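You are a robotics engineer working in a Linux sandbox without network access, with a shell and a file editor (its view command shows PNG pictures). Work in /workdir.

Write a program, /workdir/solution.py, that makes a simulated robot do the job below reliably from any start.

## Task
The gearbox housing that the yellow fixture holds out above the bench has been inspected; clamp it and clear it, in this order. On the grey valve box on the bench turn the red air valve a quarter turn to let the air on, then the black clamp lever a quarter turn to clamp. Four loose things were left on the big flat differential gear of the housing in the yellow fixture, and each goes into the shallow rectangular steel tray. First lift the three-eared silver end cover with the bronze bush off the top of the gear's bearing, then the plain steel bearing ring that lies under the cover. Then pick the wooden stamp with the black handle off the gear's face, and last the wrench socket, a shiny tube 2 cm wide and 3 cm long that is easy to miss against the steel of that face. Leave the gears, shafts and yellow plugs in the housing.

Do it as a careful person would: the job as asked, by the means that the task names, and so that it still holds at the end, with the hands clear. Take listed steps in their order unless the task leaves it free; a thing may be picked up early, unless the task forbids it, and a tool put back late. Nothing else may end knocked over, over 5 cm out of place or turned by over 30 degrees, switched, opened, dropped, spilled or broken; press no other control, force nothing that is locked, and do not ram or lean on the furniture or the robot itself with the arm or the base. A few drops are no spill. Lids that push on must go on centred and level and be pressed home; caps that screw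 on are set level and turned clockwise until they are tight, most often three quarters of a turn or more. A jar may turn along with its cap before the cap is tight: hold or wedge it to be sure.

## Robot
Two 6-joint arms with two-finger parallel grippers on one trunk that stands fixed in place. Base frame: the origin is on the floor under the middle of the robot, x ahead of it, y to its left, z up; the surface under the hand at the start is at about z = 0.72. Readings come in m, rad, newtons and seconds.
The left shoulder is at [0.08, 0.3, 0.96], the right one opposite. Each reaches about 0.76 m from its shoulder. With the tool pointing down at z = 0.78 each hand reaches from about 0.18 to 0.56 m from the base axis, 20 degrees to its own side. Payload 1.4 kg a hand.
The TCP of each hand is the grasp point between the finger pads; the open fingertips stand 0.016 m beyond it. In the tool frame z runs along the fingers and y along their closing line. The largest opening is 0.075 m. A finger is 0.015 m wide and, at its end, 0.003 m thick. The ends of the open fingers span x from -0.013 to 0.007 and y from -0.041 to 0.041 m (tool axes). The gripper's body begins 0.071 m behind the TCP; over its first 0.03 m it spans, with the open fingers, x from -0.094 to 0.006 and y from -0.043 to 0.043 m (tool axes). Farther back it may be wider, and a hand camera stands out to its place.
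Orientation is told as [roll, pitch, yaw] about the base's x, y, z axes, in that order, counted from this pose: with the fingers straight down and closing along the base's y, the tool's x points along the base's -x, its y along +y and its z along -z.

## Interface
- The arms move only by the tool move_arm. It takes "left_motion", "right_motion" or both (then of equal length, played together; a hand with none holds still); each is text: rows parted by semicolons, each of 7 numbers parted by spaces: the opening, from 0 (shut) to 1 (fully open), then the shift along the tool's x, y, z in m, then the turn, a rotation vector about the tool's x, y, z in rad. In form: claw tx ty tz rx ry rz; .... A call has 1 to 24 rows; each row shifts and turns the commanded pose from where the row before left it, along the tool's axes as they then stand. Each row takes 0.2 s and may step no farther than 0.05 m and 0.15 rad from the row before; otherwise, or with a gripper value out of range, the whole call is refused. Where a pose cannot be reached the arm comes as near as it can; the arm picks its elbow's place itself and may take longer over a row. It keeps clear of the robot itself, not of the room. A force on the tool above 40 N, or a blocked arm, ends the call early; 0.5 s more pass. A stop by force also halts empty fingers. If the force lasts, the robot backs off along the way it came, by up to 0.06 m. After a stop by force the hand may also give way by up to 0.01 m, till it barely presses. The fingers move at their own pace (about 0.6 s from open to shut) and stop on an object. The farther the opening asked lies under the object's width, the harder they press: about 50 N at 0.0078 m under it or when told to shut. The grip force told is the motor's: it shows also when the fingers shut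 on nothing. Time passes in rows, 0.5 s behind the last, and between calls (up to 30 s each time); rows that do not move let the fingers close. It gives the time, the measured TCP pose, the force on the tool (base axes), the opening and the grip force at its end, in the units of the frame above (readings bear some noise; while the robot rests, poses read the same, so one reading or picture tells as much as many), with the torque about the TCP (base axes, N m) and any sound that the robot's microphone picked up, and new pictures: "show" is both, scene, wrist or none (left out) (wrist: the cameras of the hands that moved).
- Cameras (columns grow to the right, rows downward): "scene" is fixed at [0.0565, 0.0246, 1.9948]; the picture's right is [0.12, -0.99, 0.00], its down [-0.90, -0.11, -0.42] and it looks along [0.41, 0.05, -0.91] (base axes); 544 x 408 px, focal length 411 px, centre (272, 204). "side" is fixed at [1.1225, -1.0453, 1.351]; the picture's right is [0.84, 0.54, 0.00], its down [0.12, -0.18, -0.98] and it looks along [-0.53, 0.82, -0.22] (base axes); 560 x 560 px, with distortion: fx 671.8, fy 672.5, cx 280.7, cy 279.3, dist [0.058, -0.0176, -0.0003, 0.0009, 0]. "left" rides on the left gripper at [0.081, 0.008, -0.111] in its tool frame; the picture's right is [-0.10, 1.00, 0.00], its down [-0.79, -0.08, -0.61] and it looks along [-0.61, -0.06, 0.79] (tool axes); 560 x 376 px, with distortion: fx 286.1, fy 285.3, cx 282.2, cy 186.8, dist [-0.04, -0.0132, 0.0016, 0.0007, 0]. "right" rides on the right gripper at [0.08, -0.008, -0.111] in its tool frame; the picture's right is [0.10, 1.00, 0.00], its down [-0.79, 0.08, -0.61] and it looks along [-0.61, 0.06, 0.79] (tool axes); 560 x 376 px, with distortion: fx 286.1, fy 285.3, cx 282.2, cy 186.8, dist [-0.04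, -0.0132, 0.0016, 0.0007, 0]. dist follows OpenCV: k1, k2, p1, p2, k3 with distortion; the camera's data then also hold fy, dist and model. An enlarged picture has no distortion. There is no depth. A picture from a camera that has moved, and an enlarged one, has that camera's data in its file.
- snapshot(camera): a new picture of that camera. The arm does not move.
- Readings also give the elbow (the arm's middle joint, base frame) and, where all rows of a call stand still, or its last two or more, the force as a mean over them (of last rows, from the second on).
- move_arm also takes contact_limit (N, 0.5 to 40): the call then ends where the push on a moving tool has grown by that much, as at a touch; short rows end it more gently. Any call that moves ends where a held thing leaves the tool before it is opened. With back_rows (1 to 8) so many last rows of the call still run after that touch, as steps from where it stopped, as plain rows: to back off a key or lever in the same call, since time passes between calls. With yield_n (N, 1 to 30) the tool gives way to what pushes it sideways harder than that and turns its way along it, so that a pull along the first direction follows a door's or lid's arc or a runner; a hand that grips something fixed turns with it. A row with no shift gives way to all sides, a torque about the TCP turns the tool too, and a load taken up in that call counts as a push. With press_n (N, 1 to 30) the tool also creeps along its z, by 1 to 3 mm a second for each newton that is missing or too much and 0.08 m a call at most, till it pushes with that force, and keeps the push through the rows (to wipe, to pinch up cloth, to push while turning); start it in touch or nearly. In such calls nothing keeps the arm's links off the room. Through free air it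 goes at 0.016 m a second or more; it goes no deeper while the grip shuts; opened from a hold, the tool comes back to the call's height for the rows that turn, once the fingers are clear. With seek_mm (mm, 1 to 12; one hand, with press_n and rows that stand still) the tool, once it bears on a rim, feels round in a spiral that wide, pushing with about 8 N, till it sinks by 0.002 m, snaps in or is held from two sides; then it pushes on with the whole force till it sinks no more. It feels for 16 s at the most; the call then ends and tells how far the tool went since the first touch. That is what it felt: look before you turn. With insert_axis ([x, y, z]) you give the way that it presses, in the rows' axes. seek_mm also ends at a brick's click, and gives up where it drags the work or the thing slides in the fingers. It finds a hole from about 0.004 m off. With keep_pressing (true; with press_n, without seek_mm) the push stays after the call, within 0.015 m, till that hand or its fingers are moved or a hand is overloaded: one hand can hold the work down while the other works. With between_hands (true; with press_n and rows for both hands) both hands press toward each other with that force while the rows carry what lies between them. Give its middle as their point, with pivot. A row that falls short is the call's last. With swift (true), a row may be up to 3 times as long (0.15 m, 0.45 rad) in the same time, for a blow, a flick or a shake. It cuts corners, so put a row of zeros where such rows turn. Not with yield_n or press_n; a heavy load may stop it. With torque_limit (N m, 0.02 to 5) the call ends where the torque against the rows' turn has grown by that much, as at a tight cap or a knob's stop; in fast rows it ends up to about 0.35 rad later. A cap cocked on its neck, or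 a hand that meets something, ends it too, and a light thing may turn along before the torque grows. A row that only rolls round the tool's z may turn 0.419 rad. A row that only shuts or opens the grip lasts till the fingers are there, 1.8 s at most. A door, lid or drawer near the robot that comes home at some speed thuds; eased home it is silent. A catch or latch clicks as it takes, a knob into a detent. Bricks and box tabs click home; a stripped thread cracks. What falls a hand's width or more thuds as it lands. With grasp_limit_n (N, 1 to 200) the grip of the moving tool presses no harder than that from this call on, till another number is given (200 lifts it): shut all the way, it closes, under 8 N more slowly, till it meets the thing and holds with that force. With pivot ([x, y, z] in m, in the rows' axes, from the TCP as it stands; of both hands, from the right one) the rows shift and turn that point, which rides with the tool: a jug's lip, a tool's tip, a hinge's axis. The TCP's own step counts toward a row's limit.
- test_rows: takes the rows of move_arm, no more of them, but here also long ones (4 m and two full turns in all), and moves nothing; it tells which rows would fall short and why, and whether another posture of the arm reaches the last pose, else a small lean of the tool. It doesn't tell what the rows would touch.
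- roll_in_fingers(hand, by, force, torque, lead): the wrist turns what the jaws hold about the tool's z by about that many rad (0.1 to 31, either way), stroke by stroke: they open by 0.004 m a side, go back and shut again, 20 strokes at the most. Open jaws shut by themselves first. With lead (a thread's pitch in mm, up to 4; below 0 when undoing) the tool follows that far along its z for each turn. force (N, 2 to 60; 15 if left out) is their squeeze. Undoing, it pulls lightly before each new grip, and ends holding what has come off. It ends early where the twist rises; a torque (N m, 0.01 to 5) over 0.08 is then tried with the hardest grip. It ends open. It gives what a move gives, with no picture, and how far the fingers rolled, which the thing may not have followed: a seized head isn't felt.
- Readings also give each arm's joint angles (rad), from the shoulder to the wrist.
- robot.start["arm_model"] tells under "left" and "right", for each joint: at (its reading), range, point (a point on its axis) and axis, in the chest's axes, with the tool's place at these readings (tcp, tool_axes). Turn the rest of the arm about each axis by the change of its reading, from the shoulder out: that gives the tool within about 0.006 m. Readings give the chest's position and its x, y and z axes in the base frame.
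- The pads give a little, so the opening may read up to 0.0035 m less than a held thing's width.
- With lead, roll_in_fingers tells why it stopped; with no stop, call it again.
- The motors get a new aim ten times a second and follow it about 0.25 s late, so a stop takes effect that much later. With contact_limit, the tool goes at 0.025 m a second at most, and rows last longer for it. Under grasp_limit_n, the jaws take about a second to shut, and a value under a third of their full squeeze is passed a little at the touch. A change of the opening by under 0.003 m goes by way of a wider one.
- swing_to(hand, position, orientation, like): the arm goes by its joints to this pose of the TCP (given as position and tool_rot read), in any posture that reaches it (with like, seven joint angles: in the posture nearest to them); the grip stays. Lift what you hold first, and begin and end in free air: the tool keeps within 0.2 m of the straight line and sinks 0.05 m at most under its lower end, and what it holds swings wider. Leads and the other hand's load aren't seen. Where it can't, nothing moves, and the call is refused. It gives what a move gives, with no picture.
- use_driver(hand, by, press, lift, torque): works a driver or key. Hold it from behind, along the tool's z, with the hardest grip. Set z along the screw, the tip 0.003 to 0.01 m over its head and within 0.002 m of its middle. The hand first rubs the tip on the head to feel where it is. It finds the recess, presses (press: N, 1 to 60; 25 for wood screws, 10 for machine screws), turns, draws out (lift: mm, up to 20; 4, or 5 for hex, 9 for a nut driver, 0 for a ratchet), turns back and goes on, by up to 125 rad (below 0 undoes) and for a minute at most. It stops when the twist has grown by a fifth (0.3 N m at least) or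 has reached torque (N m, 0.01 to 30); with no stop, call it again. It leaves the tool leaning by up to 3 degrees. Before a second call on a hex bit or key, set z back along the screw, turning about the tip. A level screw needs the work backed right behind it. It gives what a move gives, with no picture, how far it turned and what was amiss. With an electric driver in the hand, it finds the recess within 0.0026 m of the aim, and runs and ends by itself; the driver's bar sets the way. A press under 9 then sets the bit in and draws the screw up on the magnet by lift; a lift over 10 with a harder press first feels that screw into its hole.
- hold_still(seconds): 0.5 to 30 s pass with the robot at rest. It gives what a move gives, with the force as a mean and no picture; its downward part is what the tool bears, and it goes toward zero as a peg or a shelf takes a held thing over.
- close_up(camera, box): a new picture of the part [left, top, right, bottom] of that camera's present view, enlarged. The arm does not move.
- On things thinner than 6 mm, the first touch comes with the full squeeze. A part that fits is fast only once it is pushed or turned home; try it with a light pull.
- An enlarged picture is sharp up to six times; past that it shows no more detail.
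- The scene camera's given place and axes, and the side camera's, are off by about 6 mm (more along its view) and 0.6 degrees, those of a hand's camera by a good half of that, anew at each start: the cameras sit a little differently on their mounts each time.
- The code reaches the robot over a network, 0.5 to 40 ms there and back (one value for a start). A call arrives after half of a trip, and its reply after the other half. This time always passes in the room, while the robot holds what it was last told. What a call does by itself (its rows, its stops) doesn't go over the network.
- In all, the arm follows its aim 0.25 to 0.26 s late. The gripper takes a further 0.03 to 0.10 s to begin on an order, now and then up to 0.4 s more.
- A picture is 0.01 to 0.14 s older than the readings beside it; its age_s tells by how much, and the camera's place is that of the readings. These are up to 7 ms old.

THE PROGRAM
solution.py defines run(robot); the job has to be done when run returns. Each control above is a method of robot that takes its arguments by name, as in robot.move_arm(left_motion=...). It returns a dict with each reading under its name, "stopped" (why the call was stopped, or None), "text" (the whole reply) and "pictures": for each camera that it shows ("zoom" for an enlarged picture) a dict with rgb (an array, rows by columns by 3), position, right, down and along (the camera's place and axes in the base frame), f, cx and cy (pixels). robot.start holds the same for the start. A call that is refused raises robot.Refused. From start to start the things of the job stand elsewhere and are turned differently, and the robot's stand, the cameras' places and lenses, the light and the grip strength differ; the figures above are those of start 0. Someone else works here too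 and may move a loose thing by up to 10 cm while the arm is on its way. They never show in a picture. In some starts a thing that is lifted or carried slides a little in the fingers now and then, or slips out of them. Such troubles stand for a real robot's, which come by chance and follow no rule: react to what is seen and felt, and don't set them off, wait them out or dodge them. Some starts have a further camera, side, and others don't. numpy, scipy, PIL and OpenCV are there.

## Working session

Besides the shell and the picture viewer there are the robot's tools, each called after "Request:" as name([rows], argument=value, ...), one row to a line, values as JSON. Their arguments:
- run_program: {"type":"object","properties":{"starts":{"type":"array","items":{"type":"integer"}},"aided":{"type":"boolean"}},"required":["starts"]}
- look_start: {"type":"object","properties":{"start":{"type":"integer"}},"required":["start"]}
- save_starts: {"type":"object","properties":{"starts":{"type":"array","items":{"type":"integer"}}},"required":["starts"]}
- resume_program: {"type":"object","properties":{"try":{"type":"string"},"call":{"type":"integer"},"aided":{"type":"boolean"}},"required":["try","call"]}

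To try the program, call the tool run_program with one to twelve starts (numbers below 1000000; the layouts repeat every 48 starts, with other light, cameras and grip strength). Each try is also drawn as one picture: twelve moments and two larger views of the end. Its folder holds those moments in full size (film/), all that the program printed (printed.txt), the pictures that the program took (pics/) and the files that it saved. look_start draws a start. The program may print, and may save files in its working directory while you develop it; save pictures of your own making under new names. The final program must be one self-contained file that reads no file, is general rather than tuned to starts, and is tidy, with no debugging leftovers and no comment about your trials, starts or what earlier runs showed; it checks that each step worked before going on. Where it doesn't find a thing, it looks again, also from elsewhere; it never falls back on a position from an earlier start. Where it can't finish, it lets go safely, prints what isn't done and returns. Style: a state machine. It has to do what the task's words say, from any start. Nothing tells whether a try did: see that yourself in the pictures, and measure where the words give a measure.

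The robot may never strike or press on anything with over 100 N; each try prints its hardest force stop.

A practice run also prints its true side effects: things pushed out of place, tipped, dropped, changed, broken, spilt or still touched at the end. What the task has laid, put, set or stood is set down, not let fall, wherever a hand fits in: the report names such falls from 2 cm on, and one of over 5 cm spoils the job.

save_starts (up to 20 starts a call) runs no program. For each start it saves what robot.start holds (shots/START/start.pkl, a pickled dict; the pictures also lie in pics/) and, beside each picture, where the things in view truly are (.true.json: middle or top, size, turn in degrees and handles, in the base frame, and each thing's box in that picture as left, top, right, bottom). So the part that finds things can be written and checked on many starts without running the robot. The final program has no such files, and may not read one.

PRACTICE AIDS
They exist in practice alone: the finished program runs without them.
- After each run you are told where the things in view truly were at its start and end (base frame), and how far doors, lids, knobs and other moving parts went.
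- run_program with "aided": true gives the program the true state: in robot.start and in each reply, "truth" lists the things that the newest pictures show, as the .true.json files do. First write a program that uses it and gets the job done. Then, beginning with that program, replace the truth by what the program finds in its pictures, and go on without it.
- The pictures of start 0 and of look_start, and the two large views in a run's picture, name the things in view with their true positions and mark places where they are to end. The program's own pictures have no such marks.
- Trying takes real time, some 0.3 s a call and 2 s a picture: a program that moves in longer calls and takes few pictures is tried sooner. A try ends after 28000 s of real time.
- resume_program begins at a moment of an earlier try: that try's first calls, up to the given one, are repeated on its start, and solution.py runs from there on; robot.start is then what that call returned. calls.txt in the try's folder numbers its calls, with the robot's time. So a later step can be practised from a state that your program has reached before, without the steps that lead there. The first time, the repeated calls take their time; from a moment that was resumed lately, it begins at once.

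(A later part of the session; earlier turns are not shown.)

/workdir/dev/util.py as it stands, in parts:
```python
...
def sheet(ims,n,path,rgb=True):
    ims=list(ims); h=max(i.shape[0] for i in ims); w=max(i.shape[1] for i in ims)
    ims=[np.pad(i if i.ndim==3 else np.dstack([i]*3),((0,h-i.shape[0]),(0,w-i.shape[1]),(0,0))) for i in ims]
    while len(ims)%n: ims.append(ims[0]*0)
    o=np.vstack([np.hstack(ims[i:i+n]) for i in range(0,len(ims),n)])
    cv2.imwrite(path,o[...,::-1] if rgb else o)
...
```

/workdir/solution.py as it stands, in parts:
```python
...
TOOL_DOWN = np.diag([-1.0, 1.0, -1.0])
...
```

```bash
cd /workdir; sed -n '/\[1[56].\..\]/p;/\[1[78].\..\]/p' runs/013_start0/moves.txt | cut -c1-260; echo; tail -12 runs/013_start0/log.txt | cut -c1-200; echo; tail -14 runs/013_start8/moves.txt | cut -c1-260; echo; tail -14 runs/013_start15/moves.txt | cut -c1-260
```

```text
[151.8] left 9 cmd [ 562.   315.8 1251.8] read-cmd [-1.2 -1.1  3.5] [ 0.4 -0.1  0.3] F [-8.5 -4.4 -7.5] w 75.0 [-0.3, 0.53, 0.0, 0.54, 0.88, 0.54, -0.32] ["left joints allow a turn about the tool's z of: [1.745, -0.349]"]
[153.7] left 7 cmd [ 589.9  288.4 1231.5] read-cmd [-3.8  1.4  6.4] [ 0.5 -0.6 -0.3] F [-3.2  0.2 -0.5] w 75.0 [-0.23, 0.53, 0.0, 0.65, 0.74, 0.59, -0.28] ["left joints allow a turn about the tool's z of: [1.745, -2.269]"]
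[154.7] left 2 cmd [ 593.6  286.9 1225.1] read-cmd [-0.5  1.9  0.2] [0.2 0.  0. ] F [1.5 1.5 2. ] w 75.0 [-0.23, 0.53, 0.0, 0.7, 0.69, 0.6, -0.26] ["left joints allow a turn about the tool's z of: [1.745, -2.269]"]
[155.6] left 2 cmd [ 590.4  286.5 1231.2] read-cmd [ 0.7  2.3 -0.2] [0.  0.  0.2] F [0.4 0.5 0.6] w 75.0 [-0.23, 0.53, 0.0, 0.68, 0.7, 0.6, -0.26] ["left joints allow a turn about the tool's z of: [1.745, -2.269]"]
[158.0] left 4 cmd [ 602.1  269.5 1221. ] read-cmd [-2.7  0.8  5.7] [ 0.1 -0.7 -0.2] F [-6.3 -2.1 -5. ] w 75.0 [-0.18, 0.56, 0.0, 0.65, 0.71, 0.65, -0.26] ["left joints allow a turn about the tool's z of: [1.745, -2.269]"]
[159.0] left 2 cmd [ 604.2  270.6 1215.6] read-cmd [-1.7  0.8  2.8] [ 0.1 -0.2 -0.2] F [-8.2 -0.2 -6.3] w 75.0 [-0.18, 0.57, 0.0, 0.64, 0.72, 0.66, -0.26] ["left joints allow a turn about the tool's z of: [1.745, -2.269]"]
[159.9] left 2 cmd [ 603.3  270.6 1218.5] read-cmd [ 1.8  1.6 -2.1] [ 0.   0.  -0.2] F [8.5 2.7 5.7] w 75.0 [-0.18, 0.57, 0.0, 0.66, 0.7, 0.65, -0.26] ["left joints allow a turn about the tool's z of: [1.745, -2.269]"]
[160.8] left 2 cmd [ 599.7  269.8 1223.4] read-cmd [ 3.4  1.8 -5.7] [-0.   0.5 -0.2] F [5.4 1.8 2.4] w 75.0 [-0.18, 0.57, 0.0, 0.65, 0.72, 0.65, -0.26] ["left joints allow a turn about the tool's z of: [1.745, -2.269]"]
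[161.8] left 2 cmd [ 598.2  269.6 1227. ] read-cmd [ 3.1  1.6 -5.3] [ 0.   0.5 -0.1] F [ 1.7  1.2 -0.3] w 75.0 [-0.18, 0.56, 0.0, 0.64, 0.72, 0.65, -0.26] ["left joints allow a turn about the tool's z of: [1.745, -2.269]"]
[164.0] left 3 cmd [ 606.5  263.4 1221.6] read-cmd [-4.1  1.   6.5] [-0.  -0.9 -0.4] F [-0.5  0.6  0.3] w 75.0 [-0.16, 0.58, 0.0, 0.6, 0.73, 0.67, -0.27] ["left joints allow a turn about the tool's z of: [1.745, -1.222]"]
[165.2] left 3 cmd [ 609.7  267.2 1212.3] read-cmd [-2.4 -0.1  6.4] [ 0.1 -0.7  0. ] F [ 1.2 -0.2  1.4] w 75.0 [-0.17, 0.6, 0.0, 0.6, 0.74, 0.68, -0.26] ["left joints allow a turn about the tool's z of: [1.745, -1.222]"]
[166.1] left 2 cmd [ 608.   268.3 1212.4] read-cmd [-1.3 -0.9  5.3] [ 0.2 -0.4  0.2] F [-3.5 -1.  -1.4] w 75.0 [-0.17, 0.6, 0.0, 0.6, 0.74, 0.67, -0.27] ["left joints allow a turn about the tool's z of: [1.745, -2.269]"]
[167.1] left 2 cmd [ 606.9  269.1 1213.5] read-cmd [ 0.4 -1.2  3.1] [ 0.2 -0.3  0.1] F [6.7 0.6 5.4] w 75.0 [-0.17, 0.6, 0.0, 0.61, 0.73, 0.67, -0.27] ["left joints allow a turn about the tool's z of: [1.745, -2.269]"]
[168.0] left 2 cmd [ 605.3  269.4 1215.7] read-cmd [ 1.2 -0.8 -0.2] [0.2 0.2 0.1] F [7.8 1.8 5.9] w 75.0 [-0.17, 0.6, 0.0, 0.61, 0.74, 0.66, -0.27] ["left joints allow a turn about the tool's z of: [1.745, -2.269]"]
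[168.9] left 2 cmd [ 604.4  269.  1219.1] read-cmd [ 1.5 -0.4 -3.5] [0.1 0.5 0.1] F [6.1 0.5 5.3] w 75.0 [-0.17, 0.59, 0.0, 0.63, 0.72, 0.66, -0.27] ["left joints allow a turn about the tool's z of: [1.745, -2.269]"]
[170.5] left 4 cmd [ 619.7  253.9 1212.5] read-cmd [-2.7  1.1  4.3] [ 0.3 -0.5 -0.1] F [4.6 0.1 3.6] w 75.0 [-0.14, 0.63, 0.0, 0.56, 0.71, 0.69, -0.25] ["left joints allow a turn about the tool's z of: [1.745, -0.524]"]
[171.4] left 2 cmd [ 623.6  252.  1207.9] read-cmd [-3.3  1.4  6.2] [ 0.1 -0.7 -0.2] F [-6.5  0.4 -3.1] w 75.0 [-0.13, 0.65, 0.0, 0.54, 0.72, 0.7, -0.24] ["left joints allow a turn about the tool's z of: [1.745, -0.349]"]
[172.4] left 2 cmd [ 624.2  251.7 1206. ] read-cmd [-1.5  1.7  3.8] [ 0.  -0.5 -0.1] F [5.3 1.4 5.4] w 75.0 [-0.13, 0.65, 0.0, 0.55, 0.71, 0.7, -0.24] ["left joints allow a turn about the tool's z of: [1.745, -0.175]"]
[173.4] left 2 cmd [ 622.4  251.4 1208.5] read-cmd [0.3 1.9 1. ] [-0.1 -0.3  0.2] F [0.4 0.  0.5] w 75.0 [-0.13, 0.65, 0.0, 0.55, 0.71, 0.7, -0.24] ["left joints allow a turn about the tool's z of: [1.745, -0.175]"]
[174.7] left 3 cmd [ 622.4  251.4 1208.5] read-cmd [0.5 1.5 0.5] [-0.2 -0.5 -0. ] F [1.6 1.1 1.1] w 67.6 [-0.13, 0.65, 0.0, 0.57, 0.7, 0.7, -0.24] ["left joints allow a turn about the tool's z of: [1.745, -0.175]"]
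[175.9] left 7 cmd [ 601.6  272.  1238.7] read-cmd [ 18.1 -19.8 -22.8] [-0.2  0.6  0.1] F [-4.1  0.9 -3.1] w 67.6 [-0.13, 0.73, 0.0, 0.36, 0.84, 0.71, -0.24] ['left hand out of reach, approached as far as the arm can: row 3 (row 3: the arm is stretched; short 
[178.6] left 11 cmd [ 389.   267.2 1240.8] read-cmd [ 20.1 -21.  -30.5] [ 0.4  2.  -0.5] F [ 2.1  1.  -0.6] w 67.6 [0.19, -0.11, 0.0, 1.22, 1.08, 1.66, 0.07] ["left joints allow a turn about the tool's z of: [2.094, -1.92]"]
[181.1] left 10 cmd [366.2 269.3 949.1] read-cmd [ 16.9 -21.2 -19.7] [ 0.2  0.4 -0. ] F [ 1.3 -0.7  0.7] w 67.6 [0.17, -0.11, 0.0, 2.19, 0.49, 1.62, 0.1] ["left joints allow a turn about the tool's z of: [2.269, -1.92]"]
[184.2] left 10 cmd [350.8 -20.6 869.1] read-cmd [ 20.  -17.2 -21.1] [0.3 0.1 0.6] F [ 0.1 -1.3 -0.6] w 67.6 [0.83, 0.52, 0.0, 1.74, 0.37, 1.58, 0.03] ["left joints allow a turn about the tool's z of: [2.094, -2.094]"]
[187.6] left 8 cmd [363.5  19.4 803.6] read-cmd [ 19.4 -19.  -21.5] [ 0.8  0.6 -0.3] F [1.  0.7 1.4] w 67.6 [0.87, 0.56, 0.0, 2.24, -0.45, 2.0, 0.4] ["left joints allow a turn about the tool's z of: [2.443, -1.571]"]
[189.3] left 6 cmd [344.2  38.3 825.1] read-cmd [ 17.4 -17.3 -29.4] [ 1.6  1.4 -0.4] F [ 2.4 -1.7 -4.8] w 67.6 [0.88, 0.44, 0.0, 2.36, -0.45, 2.01, 0.41] ["left joints allow a turn about the tool's z of: [2.443, -1.571]"]

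[265.8]   register tray 46 (0.012, 3) e 0.65 offset [15.4  5.3 -0.2] change [1.9 2.  1.7] twist [-0.5  1.5  1.7]
[265.8]   seek inspection stamp [47] at [454.3  -1.3] yaw -99 moved [-2.3  7.7] e 0.51 t 0.78
[265.8] STATE view_gear socket real 281
[271.3]   register gear 48 (0.008, 2) e 0.35 offset [13.3  3.8 -1.5] change [ 0.4 -1.9  0.7] twist [0.6 1.2 0.9]
[271.3]   seek socket [49, 50] at [579.5 294.9] yaw 0 moved [ 2.  -0.2] e 0.15 t 0.00
[271.3] STATE approach socket real 288
[271.3]   plan_grip [ 574.3  298.2 1184.2] heading -33 dip 27 gap 8.7 local 
[280.5]   settle [ 536.7  322.2 1214.9] n 2 [-18, 21, 15] -> [-0.2  0.2 -0.6] lag [-19.3  22.1  16.5] F [-0.2 -0.7 -1.6]
[280.5]   register gear 51 (0.008, 2.5) e 0.38 offset [12.7  4.  -1.1] change [-0.6  0.2  0.4] twist [0.6 0.6 0.7]
[280.5]   seek socket [52] at [582.4 291.8] yaw 0 moved [ 2.8 -3. ] e 0.03 t 0.00
[280.5] TROUBLE the socket is not where it was
[280.5] END real 296

[ 96.3] left 2 cmd [ 527.5  244.7 1283.7] read-cmd [-2.1  1.4  3.1] [ 0.2 -0.5  0.2] F [0.7 1.2 1.8] w 69.0 [0.11, -0.03, 0.0, 1.33, 0.34, 1.56, -0.02] ["left joints allow a turn about the tool's z of: [1.92, -1.92]"]
[ 97.3] left 2 cmd [ 528.2  246.5 1283.5] read-cmd [-2.6  0.7  2.6] [ 0.3 -0.4  0.2] F [-1.  -0.2 -1.5] w 69.0 [0.11, -0.03, 0.0, 1.33, 0.34, 1.55, -0.02] ["left joints allow a turn about the tool's z of: [1.92, -1.92]"]
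[ 99.5] left 3 cmd [ 538.8  246.2 1280.9] read-cmd [-1.8  0.6 -3. ] [ 0.2  0.5 -0.1] F [-5.1 -0.7 -4. ] w 69.0 [0.1, 0.0, 0.0, 1.33, 0.32, 1.54, -0.02] ["left joints allow a turn about the tool's z of: [1.92, -1.92]"]
[100.7] left 3 cmd [ 533.   246.8 1288. ] read-cmd [ 4.2  0.1 -7.5] [ 0.2  0.8 -0. ] F [ 1.  -0.2 -1.1] w 69.0 [0.11, 0.0, 0.0, 1.32, 0.32, 1.55, -0.02] ["left joints allow a turn about the tool's z of: [1.92, -1.92]"]
[101.6] left 2 cmd [ 526.9  247.2 1292.6] read-cmd [ 5.4  0.7 -5. ] [0.1 0.4 0. ] F [ 3.7 -0.4  0.7] w 69.0 [0.1, -0.01, 0.0, 1.32, 0.32, 1.55, -0.02] ["left joints allow a turn about the tool's z of: [1.92, -1.92]"]
[102.7] left 2 cmd [ 525.8  246.7 1290. ] read-cmd [ 3.7  0.7 -2.2] [0.  0.  0.1] F [ 6.3 -1.3  6.6] w 69.0 [0.11, -0.02, 0.0, 1.33, 0.33, 1.55, -0.02] ["left joints allow a turn about the tool's z of: [1.92, -1.92]"]
[103.7] left 2 cmd [ 527.5  246.7 1287.3] read-cmd [ 2.8  1.1 -2.7] [-0.   0.1  0.2] F [-0.4  0.  -2.1] w 69.0 [0.1, -0.02, 0.0, 1.33, 0.32, 1.55, -0.02] ["left joints allow a turn about the tool's z of: [1.92, -1.92]"]
[104.6] left 2 cmd [ 528.3  246.3 1287.7] read-cmd [ 2.   1.  -3.2] [-0.1  0.1  0.1] F [ 0.2  0.3 -1.1] w 69.0 [0.11, -0.02, 0.0, 1.33, 0.32, 1.55, -0.02] ["left joints allow a turn about the tool's z of: [1.92, -1.92]"]
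[106.0] left 4 cmd [ 549.5  243.9 1280. ] read-cmd [-3.2  1.7 -1. ] [-0.1  0.3  0.2] F [-3.7  1.3 -3.9] w 69.0 [0.11, 0.03, 0.0, 1.3, 0.31, 1.55, -0.02] ["left joints allow a turn about the tool's z of: [1.92, -1.92]"]
[107.0] left 2 cmd [ 555.4  243.4 1278.4] read-cmd [-2.4  2.2  0.6] [-0.1  0.3  0.4] F [ 1.6 -0.6  2.7] w 69.0 [0.1, 0.06, 0.0, 1.28, 0.3, 1.55, -0.02] ["left joints allow a turn about the tool's z of: [1.92, -1.92]"]
[108.0] left 2 cmd [ 554.7  242.8 1276.7] read-cmd [-0.5  1.8  1.6] [-0.2 -0.   0.1] F [ 1.2 -0.5  4. ] w 69.0 [0.1, 0.06, 0.0, 1.29, 0.29, 1.54, -0.02] ["left joints allow a turn about the tool's z of: [1.92, -2.094]"]
[108.9] left 2 cmd [ 552.8  243.2 1275.8] read-cmd [1.7 0.9 2.8] [-0.3 -0.7  0. ] F [ 6.1 -0.4  6.3] w 69.0 [0.11, 0.05, 0.0, 1.3, 0.27, 1.55, -0.02] ["left joints allow a turn about the tool's z of: [1.92, -2.094]"]
[110.3] left 3 cmd [ 552.8  243.2 1275.8] read-cmd [1.7 1.  2.7] [-0.3 -0.8 -0.2] F [-0.2  0.3  0.2] w 52.6 [0.11, 0.05, 0.0, 1.3, 0.27, 1.55, -0.02] ["left joints allow a turn about the tool's z of: [1.92, -2.094]"]
[112.7] left 7 cmd [ 533.1  247.2 1280.4] read-cmd [0. 0. 0.] [0. 0. 0.] F [-2.1 -0.1 -3.1] w 52.6 [0.1, 0.04, 0.0, 1.21, 0.47, 1.55, -0.02] ["left joints allow a turn about the tool's z of: [1.92, -2.094]", 'stops so far: 1', 'stopped in row 7 (left hand): th

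[ 78.6] right 7 cmd [ 626.1 -255.5  772.1] read-cmd [22.9  7.3 29.3] [ 1.5 -6.3  0.7] F [-4.6  0.9  2.6] w 0.0 [0.08, 0.96, 0.0, 1.24, 0.23, 1.5, -0.08] ["right joints allow a turn about the tool's z of: [2.094, -1.92]"]
[ 80.8] right 8 cmd [ 554.3 -168.2  889.4] read-cmd [ 1.9 -0.  -5.8] [0.2 0.1 0.3] F [6.5 1.  0.1] w 0.0 [0.25, 0.71, 0.0, 1.28, 0.67, 1.53, -0.03] ["right joints allow a turn about the tool's z of: [2.094, -2.094]"]
[ 85.3] right 15 cmd [ 272.8 -529.6  980.1] read-cmd [-0.1  2.7  1.5] [ 0.1 -0.4  0.2] F [-2.5  3.4 -3.6] w 75.0 [-0.82, 0.15, 0.0, 1.64, 1.17, 1.57, 0.05] ["right joints allow a turn about the tool's z of: [2.094, -2.094]"]
[ 89.0] left 16 cmd [ 443.9  301.  1270. ] read-cmd [-0.7  0.3  2.6] [ 0.  -0.5 -0.3] F [-4.  -1.  -9.2] w 68.9 [-0.01, 0.12, 0.0, 0.73, 1.24, 1.56, -0.0] ["left joints allow a turn about the tool's z of: [2.094, -2.094]"]
[101.9] left 6 cmd [ 590.2  299.2 1279.4] read-cmd [-4.1 -1.9  2.3] [ 0.2 -0.3 -0.1] F [ 4.7 -0.3  6.2] w 68.9 [-0.01, 0.18, 0.0, 1.13, 0.32, 1.53, 0.01] ["left joints allow a turn about the tool's z of: [1.92, -1.92]"]
[103.8] left 7 cmd [ 629.9  299.2 1263.2] read-cmd [-3.4 -0.3  1.8] [0.2 0.2 0.1] F [-8.  -1.4 -5.7] w 68.9 [-0.01, 0.33, 0.0, 1.01, 0.3, 1.53, 0.01] ["left joints allow a turn about the tool's z of: [1.92, -1.92]"]
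[104.8] left 2 cmd [ 633.4  299.4 1261.4] read-cmd [-2.9 -0.8  1.5] [0.4 0.3 0.1] F [-5.2 -0.1 -4.7] w 68.9 [-0.01, 0.34, 0.0, 1.0, 0.3, 1.53, 0.01] ["left joints allow a turn about the tool's z of: [1.92, -1.92]"]
[107.2] left 5 cmd [ 658.7  292.8 1254.2] read-cmd [-4.2  2.   7. ] [ 0.3 -0.9  0.3] F [-8.2  1.  -5.9] w 68.9 [-0.0, 0.45, 0.0, 0.87, 0.3, 1.52, 0.01] ["left joints allow a turn about the tool's z of: [1.92, -1.92]"]
[108.2] left 2 cmd [ 659.4  290.5 1248.9] read-cmd [-3.7  3.1 10.3] [ 0.3 -1.3  0.5] F [-9.8  0.1 -6.7] w 68.9 [-0.0, 0.46, 0.0, 0.84, 0.33, 1.53, 0.01] ["left joints allow a turn about the tool's z of: [1.92, -1.92]"]
[109.1] left 2 cmd [ 659.   289.4 1245.7] read-cmd [-2.9  2.6 13.8] [ 0.3 -1.6  0.4] F [ 7.9  1.7 10.1] w 68.9 [0.0, 0.47, 0.0, 0.84, 0.33, 1.52, 0.01] ["left joints allow a turn about the tool's z of: [1.92, -1.92]"]
[110.0] left 2 cmd [ 658.1  289.8 1242.2] read-cmd [-3.4  2.3 18.3] [ 0.3 -2.5  0.3] F [4.5 0.4 8.1] w 68.9 [-0.0, 0.45, 0.0, 0.87, 0.3, 1.52, 0.01] ["left joints allow a turn about the tool's z of: [1.92, -1.92]"]
[111.0] left 2 cmd [ 658.7  290.2 1237.6] read-cmd [-4.   1.8 21.9] [ 0.4 -3.3  0.2] F [3.4 0.2 5.9] w 68.9 [0.0, 0.45, 0.0, 0.87, 0.3, 1.53, 0.01] ["left joints allow a turn about the tool's z of: [1.92, -1.92]"]
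[111.9] left 2 cmd [ 659.2  290.7 1234.1] read-cmd [-4.9  2.3 22.3] [ 0.4 -3.3  0.3] F [-7.9  0.2 -4.6] w 68.9 [-0.0, 0.45, 0.0, 0.87, 0.32, 1.52, 0.01] ["left joints allow a turn about the tool's z of: [2.094, -1.92]"]
[112.8] left 2 cmd [ 660.2  290.2 1233.6] read-cmd [-5.5  1.9 22.6] [ 0.4 -3.1  0.1] F [-6.8 -0.4 -3. ] w 68.9 [0.0, 0.46, 0.0, 0.86, 0.33, 1.52, 0.01] ["left joints allow a turn about the tool's z of: [2.094, -1.92]"]
```

```bash
cd /workdir; grep -h "out of reach" runs/013*/moves.txt | cut -c150-900; tail -1 runs/013_start8/moves.txt | cut -c200-900; tail -16 runs/013_start8/log.txt | cut -c1-200 | grep -v "^left\|^right\|^chest"; grep -A20 "STATE approach" runs/013_start8/log.txt | head -14| cut -c1-200;  grep -A20 "STATE view_gear" runs/013_start15/log.txt | cut -c1-200; cd dev; python - <<'E'
import cv2,glob
from util import sheet
ims=[cv2.resize(cv2.imread(p),None,fx=.55,fy=.55,interpolation=cv2.INTER_AREA) for p in ['../runs/013_start0/d052.jpg','../runs/013_start0/d050.jpg']+sorted(glob.glob('../runs/013_start8/d*.jpg'))[-2:]+sorted(glob.glob('../runs/013_start15/d*.jpg'))[-3::2]]
sheet(ims,3,'/tmp/v/a.png',rgb=False)
E
```

```text
, -0.24] ['left hand out of reach, approached as far as the arm can: row 3 (row 3: the arm is stretched; short by 0.007 m and 0.0 rad)', "left joints allow a turn about the tool's z of: [1.745, 0.0]"]
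2.094]", 'stops so far: 1', 'stopped in row 7 (left hand): the arm was blocked; the commanded pose is now the measured one']
stops so far: 1
stopped in row 7 (left hand): the arm was blocked; the commanded pose is now the measured on
[112.7] TROUBLE the left arm was stopped: stopped in row 7 (left hand): the arm was blocked; the commanded pose is now the measured one
[112.7] END real 126
[ 83.2] STATE approach end cover real 97
[ 83.2]   plan_grip [ 574.3  245.  1235.3] heading -6 dip 15 gap 9.5 local 
[ 92.2]   settle [ 526.3  250.4 1256.3] n 0 [2, 0, 0] -> [ 1.8 -0.4  0. ] lag [0. 0. 0.] F [0.6 0.9 1.8]
[ 92.2]   register gear 13 (0.008, 2.5) e 0.30 offset [ 19.5   2.7 -41.1] change [ 13.    6.7 -11. ] twist [-0.9 11.  -1.1]
[ 92.2]   seek bearing end cover [14] at [579.2 246.8] yaw -0 moved [-1.8  2.5] e 0.28 t 0.54
[ 97.3]   settle [ 545.6  250.5 1245.6] n 3 [1, -2, -3] -> [0.5 0.6 0.6] lag [ 2.1 -1.4 -3.1] F [-1.  -0.2 -1.5]
[ 97.3]   register gear 15 (0.004, 1) e 0.34 offset [ 21.7   2.4 -42. ] change [ 2.2 -0.4 -0.9] twist [-0.8 11.2 -1.1]
[ 97.3]   seek bearing end cover [16] at [580.7 246.6] yaw -0 moved [ 1.5 -0.2] e 0.28 t 0.46
[ 97.3] STATE take end cover real 111
[104.6]   settle [ 552.8  249.7 1243. ] n 6 [6, 0, -1] -> [0.9 0.1 0.6] lag [-2.8 -1.1  2.7] F [ 0.2  0.3 -1.1]
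[108.9]   settle [ 573.9  247.4 1235.3] n 3 [6, -1, -2] -> [-2.2  0.9 -1.2] lag [ 0.5 -1.8 -1.6] F [ 6.1 -0.4  6.3]
[110.3]   jaws 0.0 0.0526 F [-0.2  0.3  0.2]
[112.7]   STOP time_s: 112.7
left_position: [0.5331, 0.2472, 1.2804]
[ 85.3] STATE view_gear end cover real 94
[ 89.0]   seek bearing end cover [8] at [676.2 299.1] yaw -29 moved [ 2.3 -2.6] e 0.56 t 0.56
[ 89.0]   seek bearing outer ring [9] at [685.8 304.6] yaw -29 moved [11.9  3. ] e 0.38 t 0.00
[ 89.0]   seek inspection stamp [10] at [605.  262.5] yaw -61 moved [-68.9 -39.2] e 0.57 t 0.38
[ 89.0]   seek inspection stamp [11] at [605.  262.4] yaw -60 moved [ 0. -0.] e 0.57 t 0.38
[ 89.0]   register gear 12 (0.03, 11) e 0.24 offset [-10.4  -0.  -15.8] change [-10.4  -0.  -15.8] twist [-1.8  2.3  0.6]
[ 89.0] STATE approach end cover real 103
[ 89.0]   plan_grip [ 669.3  299.1 1234.2] heading -0 dip 6 gap 2.9 local 
[104.8]   settle [ 619.6  299.1 1247.5] n 1 [3, 0, -2] -> [-0.6  0.6  0.3] lag [ 3.4  0.3 -1.8] F [-5.2 -0.1 -4.7]
[104.8]   register gear 13 (0.008, 2.5) e 0.23 offset [ -9.5   8.6 -15.8] change [ 0.9  8.6 -0. ] twist [-2.4  2.1  0.6]
[104.8]   seek bearing end cover [14] at [680.6 301. ] yaw -29 moved [4.3 2. ] e 0.22 t 0.00
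[112.8]   settle [ 645.7  301.1 1240.2] n 6 [1, -2, -5] -> [ 0.5  0.4 -0.2] lag [  4.9  -2.3 -22.3] F [-6.8 -0.4 -3. ]
[112.8]   register gear 15 (0.004, 1) e 0.11 offset [ -9.5   8.6 -15.8] change [0. 0. 0.] twist [-2.4  2.1  0.6]
[112.8] TROUBLE the left hand does not recognise what is before it
[112.8] END real 131
```

View /tmp/v/a.png

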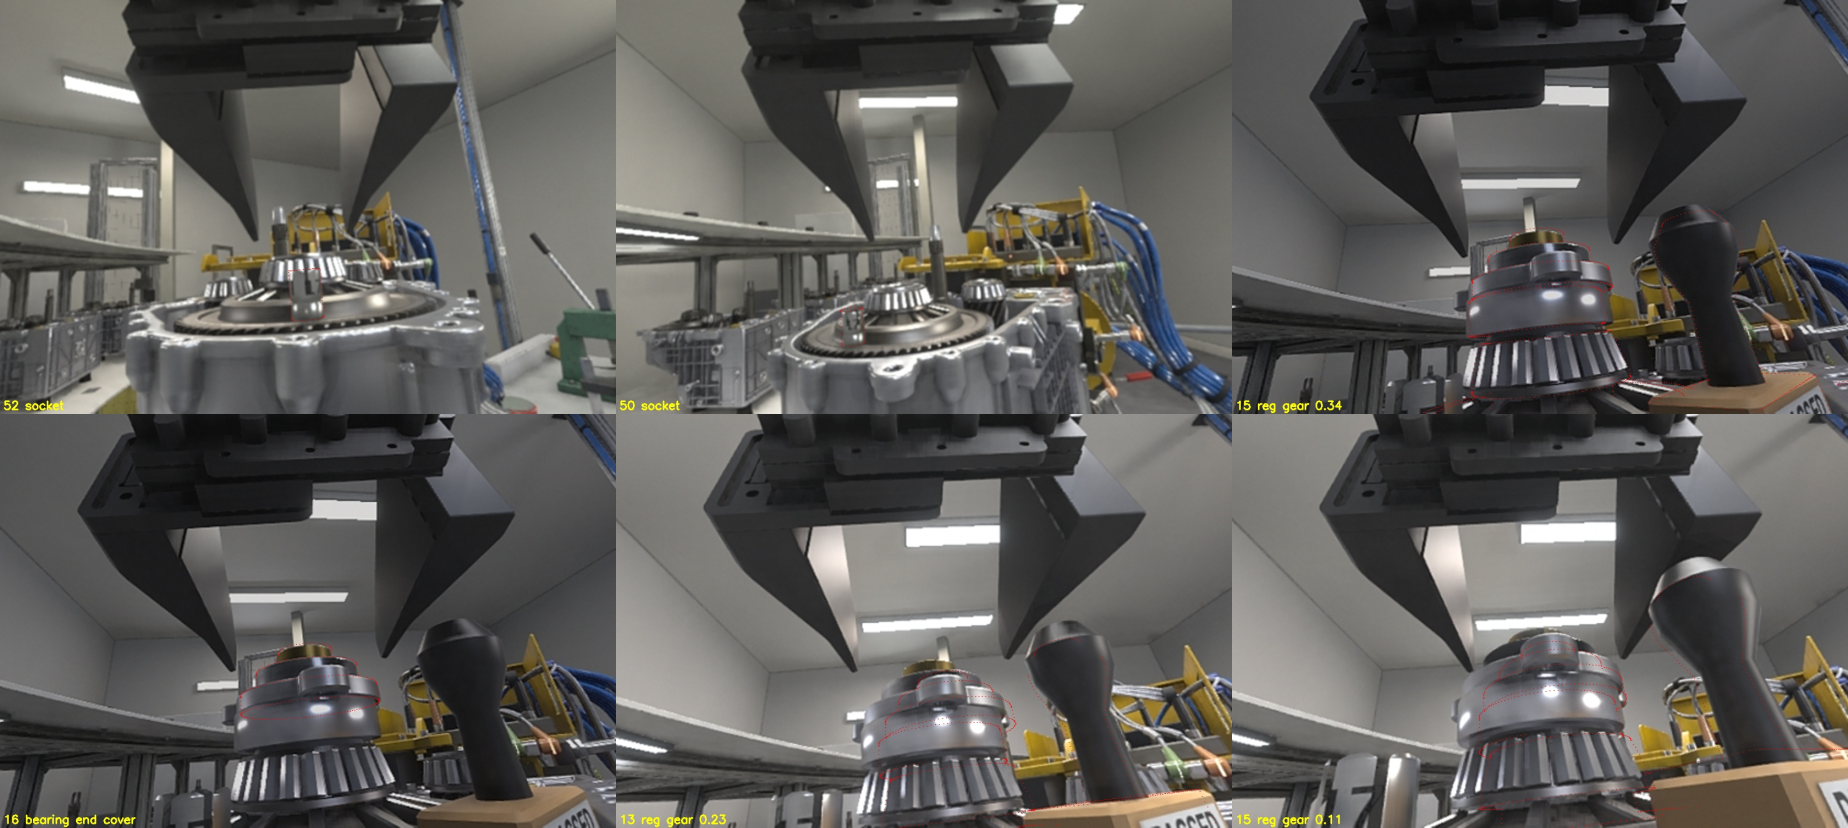

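```bash
cd /workdir; head -16 runs/013_start15/log.txt | grep seek; ls runs/013_start8/film; tail -3 runs/013_start8/calls.txt; cd dev; python - <<'E'
import cv2,glob
from util import sheet
ims=[cv2.resize(cv2.imread(p),None,fx=.75,fy=.75,interpolation=cv2.INTER_AREA) for p in ['../runs/013_start15/d002.jpg','../runs/013_start15/d012.jpg']]
f=cv2.imread('../runs/013_start8/film.png'); print(f.shape)
f=f[-f.shape[0]*2//5:]; f=cv2.resize(f,None,fx=1450/f.shape[1],fy=1450/f.shape[1],interpolation=cv2.INTER_AREA)
import numpy as np
h=max(i.shape[0] for i in ims)
top=np.hstack([np.pad(i,((0,h-i.shape[0]),(0,0),(0,0))) for i in ims])
sheet([top,f],1,'/tmp/v/a.png',rgb=False)
E
```

```text
[  0.0]   seek other4 [] at [ 866.5 -522. ] yaw -96 moved [-12.3   0. ] e 0.04 t 0.51
[  0.0]   seek other4 [] at [623.1 -76.2] yaw -1 moved [ 1.7 20.2] e 0.61 t 0.92
[  0.0]   seek other4 [] at [1227.   -67.8] yaw -92 moved [15.8 11.3] e 0.24 t 0.43
[  0.0]   seek other4 [] at [1321.1 -535.1] yaw -95 moved [14.9 -7.3] e 0.15 t 0.26
[  0.0]   seek other4 [1] at [623.2 -77.6] yaw -0 moved [ 0.1 -1.4] e 0.70 t 1.00
[  0.0]   seek other7 [] at [675.1 299.5] yaw 0 moved [ 75.1 299.5] e 0.31 t 0.66
[  0.0]   seek other39 [2] at [673.9 301.6] yaw -30 moved [-1.2  2.1] e 0.41 t 0.61
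[  0.0]   seek steel drip tray [] at [365.2  36.4] yaw 16 moved [-54.8  36.4] e 0.60 t 0.00
00_0s.png
01_13s.png
02_25s.png
03_31s.png
04_43s.png
05_54s.png
06_65s.png
07_79s.png
08_90s.png
09_95s.png
10_106s.png
11_113s.png
81 108.9 s move_arm
82 110.3 s move_arm
83 112.7 s move_arm
(1000, 1280, 3)
```

View /tmp/v/a.png

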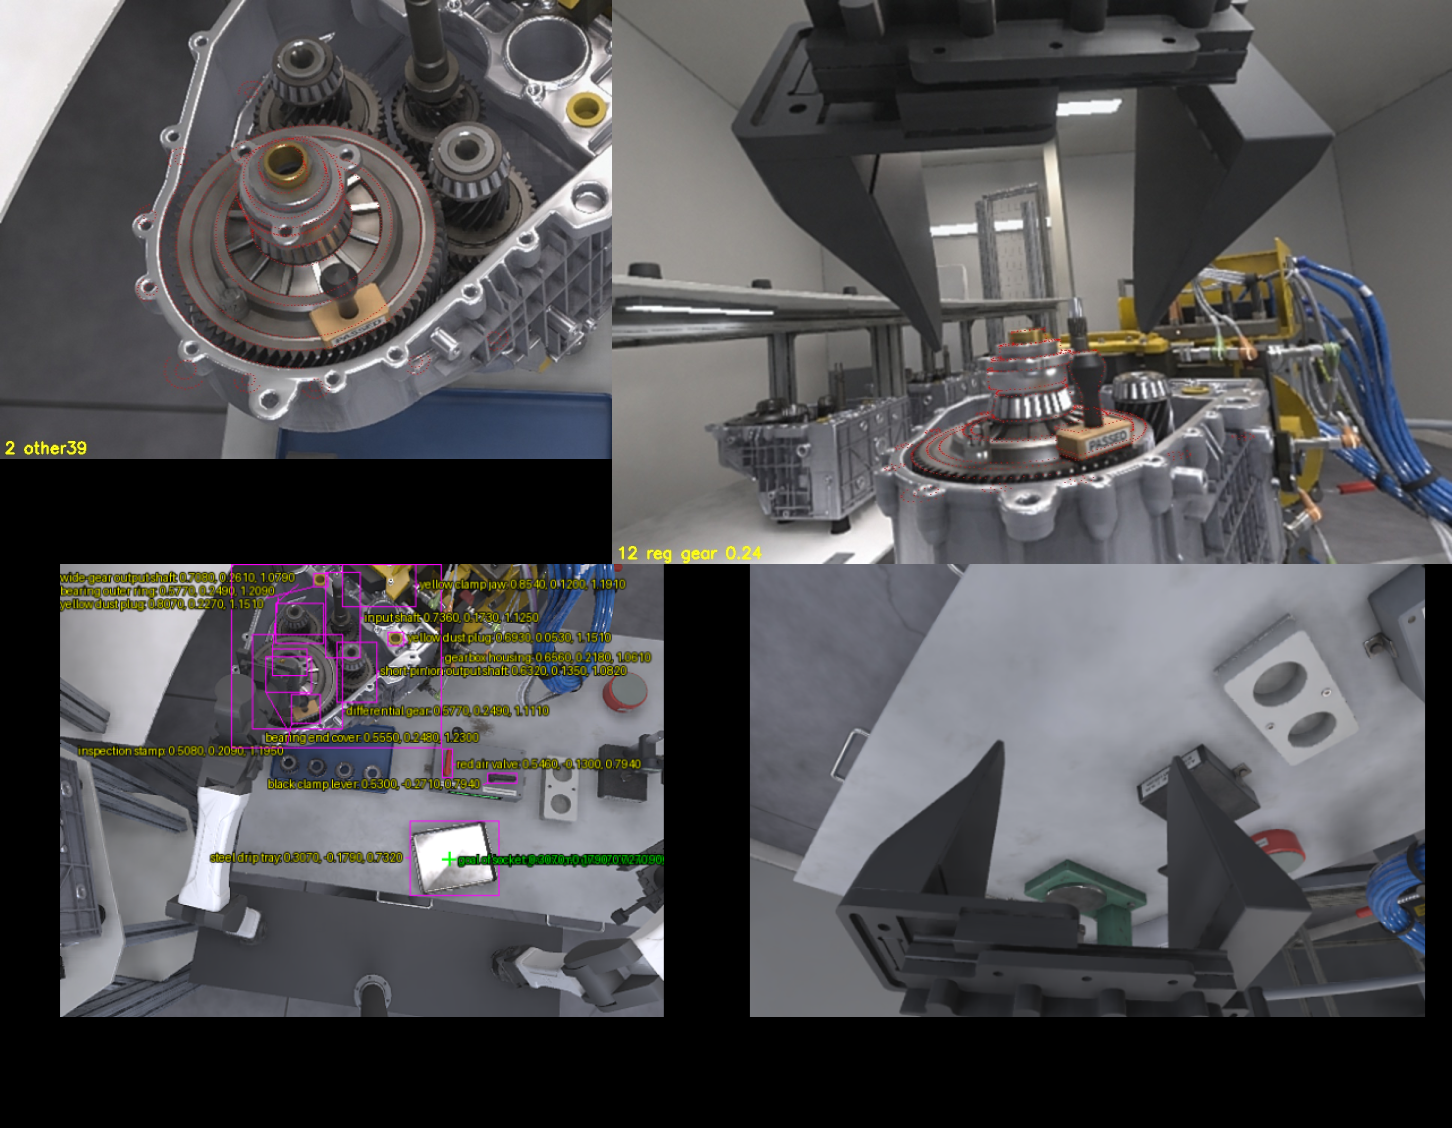

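```bash
cd /workdir; cat src/10*.py src/20*.py src/30*.py src/40*.py > solution.py; cat >> solution.py <<'E'

def run(robot):
    np.set_printoptions(suppress=True, linewidth=200, precision=2)
    R = Rotation.from_euler('xyz', robot.start['left_tool_rot']).as_matrix() @ TOOL_DOWN
    def go(v, n=2):
        t = R.T @ np.array(v) / 1000 / n
        r = robot.move_arm(left_motion='; '.join(['0 %f %f %f 0 0 0' % tuple(t)] * n), show='wrist')
        tr = [(x['name'][8:], x['centre'], x['foot_top_z']) for x in r.get('truth', []) if x['name'] in ('bearing end cover',)]
        print(v, np.array(r['left_position']) * 1000, np.degrees(r['left_tool_rot']), r['left_contact_force'], r['left_torque'], r['left_joint angles'][1:5], r['left_grip_width'], r['stopped'], tr)
    for k in range(9):
        go([0, 0, 6])
    for k in range(3):
        go([-20, 0, 0], 3)
E
```

```text
(no output)
```

Request:
resume_program(try="013_start8", call=82, aided=true)

```text
start 8: the program ran to its end; ended at 122 s after 12 calls; force stops 0; side effects: end cover is still touched; picture: runs/014_start8/film.png
truly, at the start (base frame, m): red air valve middle [0.53, -0.146, 0.794], turned to 0.0 degrees (shut 0.0, open 90.0); black clamp lever middle [0.546, -0.255, 0.794], turned to 90.0 degrees (shut 0.0, open 90.0); bearing end cover middle [0.58, 0.246, 1.227], turned -90.0 degrees; steel drip tray middle [0.307, -0.179, 0.732], turned -163.0 degrees; bearing outer ring middle [0.577, 0.249, 1.209], turned -90.0 degrees; inspection stamp middle [0.508, 0.208, 1.195], turned -59.0 degrees; socket middle [0.515, 0.29, 1.175], turned -90.0 degrees; taper roller bearing middle [0.51, 0.31, 0.735], turned -90.0 degrees; taper roller bearing middle [0.51, 0.23, 0.735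], turned -60.0 degrees; taper roller bearing middle [0.51, 0.15, 0.735], turned -30.0 degrees; blue parts tray middle [0.56, 0.19, 0.729], turned -90.0 degrees; taper roller bearing middle [0.51, 0.07, 0.735], turned 0.0 degrees; differential gear middle [0.577, 0.249, 1.111], turned -39.0 degrees; plugs drawer middle [0.336, -0.07, 0.597], slid to 0.0 (shut 0.0, open 0.36); gauge plunger middle [0.59, -0.63, 0.801], slid to -0.0 (shut 0.0, open 0.037); bolts drawer middle [0.336, -0.57, 0.597], slid to 0.0 (shut 0.0, open 0.36)
truly, at the end (base frame, m): red air valve middle [0.546, -0.13, 0.794], turned to 90.0 degrees (shut 0.0, open 90.0); black clamp lever middle [0.53, -0.271, 0.794], turned to -0.0 degrees (shut 0.0, open 90.0); bearing end cover middle [0.52, 0.246, 1.241], turned -91.0 degrees; steel drip tray middle [0.307, -0.179, 0.732], turned -163.0 degrees; bearing outer ring middle [0.577, 0.249, 1.209], turned -90.0 degrees; inspection stamp middle [0.505, 0.208, 1.196], turned -59.0 degrees; socket middle [0.515, 0.29, 1.175], turned -90.0 degrees; bronze bush middle [0.522, 0.246, 1.252], slid to 0.0 (shut 0.0, open 0.011); differential gear middle [0.577, 0.249, 1.111], turned -39.0 degrees; short-pinion output shaft middle [0.632, 0.135, 1.082], turned -22.0 degrees; wide-gear output shaft middle [0.708, 0.261, 1.079], turned -5.0 degrees; gearbox housing middle [0.656, 0.218, 1.061], turned -39.0 degrees; yellow dust plug middle [0.693, 0.053, 1.151], turned -66.0 degrees; input shaft middle [0.736, 0.173, 1.125], turned 12.0 degrees; yellow dust plug middle [0.807, 0.227, 1.151], turned -66.0 degrees; yellow clamp jaw middle [0.854, 0.12, 1.191], slid to 0.0007 (shut -0.003, open 0.04)
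truly, parts that move: red air valve turns from 0 (shut) to 90 (open) degrees: 0 at the start, 0 to 90 on the way, 90 at the end; black clamp lever turns from 0 (shut) to 90 (open) degrees: 90 at the start, -0 to 90 on the way, -0 at the end; plugs drawer slides from 0 (shut) to 360 (open) mm: 0 at the start, 0 to 0 on the way, 0 at the end; gauge plunger slides from 0 (shut) to 37 (open) mm: -0 at the start, -0 to -0 on the way, -0 at the end; bolts drawer slides from 0 (shut) to 360 (open) mm: 0 at the start, 0 to 0 on the way, 0 at the end; gauge lifting lever turns from 0 (shut) to 60 (open) degrees: -0 at the start, -0 to -0 on the way, -0 at the end; bronze bush slides from 0 (shut) to 11 (open) mm: 0 at the start, 0 to 0 on the way, 0 at the end; yellow clamp jaw slides from -3 (shut) to 40 (open) mm: 0.7 at the start, 0.7 to 0.7 on the way, 0.7 at the end
[0, 0, 6] [ 552.6  244.1 1278.6] [ 14.73 -86.17 -22.23] [-4.2, 1.0, -4.4] [-0.1, -0.16, -0.03] [0.052, 0.0, 1.288, 0.295] 0.0529 None [('end cover', [0.578, 0.246, 1.227], [1.217, 1.238])]
[0, 0, 6] [ 552.3  244.2 1279.2] [ 11.29 -85.2  -18.91] [-4.5, 1.4, -6.0] [-0.05, -0.17, -0.04] [0.066, 0.0, 1.251, 0.335] 0.0529 None [('end cover', [0.577, 0.246, 1.228], [1.217, 1.239])]
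[0, 0, 6] [ 553.   244.4 1279.9] [  8.94 -84.   -16.39] [-3.8, 0.7, -6.3] [-0.06, -0.1, 0.02] [0.086, 0.0, 1.204, 0.382] 0.0529 None [('end cover', [0.576, 0.246, 1.229], [1.216, 1.241])]
[0, 0, 6] [ 553.6  244.  1280.8] [  7.39 -82.96 -14.9 ] [-3.6, 0.7, -7.2] [-0.07, -0.14, -0.01] [0.106, 0.0, 1.159, 0.426] 0.0529 None [('end cover', [0.576, 0.246, 1.229], [1.216, 1.242])]
[0, 0, 6] [ 553.2  244.7 1287.5] [  6.7  -82.51 -14.21] [-5.2, 1.8, -8.7] [-0.03, -0.13, 0.04] [0.129, 0.0, 1.091, 0.478] 0.0529 None [('end cover', [0.576, 0.247, 1.236], [1.223, 1.25])]
[0, 0, 6] [ 553.6  245.1 1292.7] [  6.7  -82.51 -14.21] [-4.1, 0.1, -6.8] [-0.08, -0.1, 0.02] [0.145, 0.0, 1.047, 0.508] 0.0529 None [('end cover', [0.576, 0.247, 1.241], [1.228, 1.255])]
[0, 0, 6] [ 553.5  244.7 1299.2] [  6.82 -82.62 -14.32] [-4.6, -0.3, -8.4] [-0.04, -0.08, -0.01] [0.168, 0.0, 0.99, 0.543] 0.0529 None [('end cover', [0.576, 0.247, 1.248], [1.234, 1.261])]
[0, 0, 6] [ 553.8  245.5 1305.8] [  6.88 -82.62 -14.32] [-5.6, 0.2, -8.3] [-0.05, -0.1, 0.01] [0.188, 0.0, 0.932, 0.578] 0.0529 None [('end cover', [0.576, 0.247, 1.254], [1.241, 1.268])]
[0, 0, 6] [ 553.   244.6 1311.3] [  6.82 -82.62 -14.32] [-8.0, 2.1, -13.4] [-0.08, -0.12, -0.03] [0.209, 0.0, 0.874, 0.614] 0.0529 None [('end cover', [0.575, 0.247, 1.26], [1.246, 1.273])]
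[-20, 0, 0] [ 537.   244.9 1304.7] [  5.79 -81.19 -13.29] [7.1, -0.1, 7.2] [-0.04, 0.15, -0.07] [0.141, 0.0, 0.967, 0.616] 0.0529 None [('end cover', [0.559, 0.248, 1.252], [1.238, 1.267])]
[-20, 0, 0] [ 515.8  244.5 1289.3] [  4.01 -77.92 -11.63] [-1.1, -0.1, -2.4] [-0.03, -0.06, 0.03] [0.068, 0.0, 1.059, 0.653] 0.0529 stopped in row 3 (left hand): the arm was blocked; the commanded pose is now the measured one [('end cover', [0.535, 0.247, 1.239], [1.222, 1.256])]
[-20, 0, 0] [ 500.4  244.2 1291.1] [  4.3  -78.21 -11.97] [4.8, 0.6, 4.4] [-0.04, 0.14, 0.03] [0.009, 0.0, 1.119, 0.649] 0.0529 None [('end cover', [0.52, 0.246, 1.241], [1.224, 1.258])]
```

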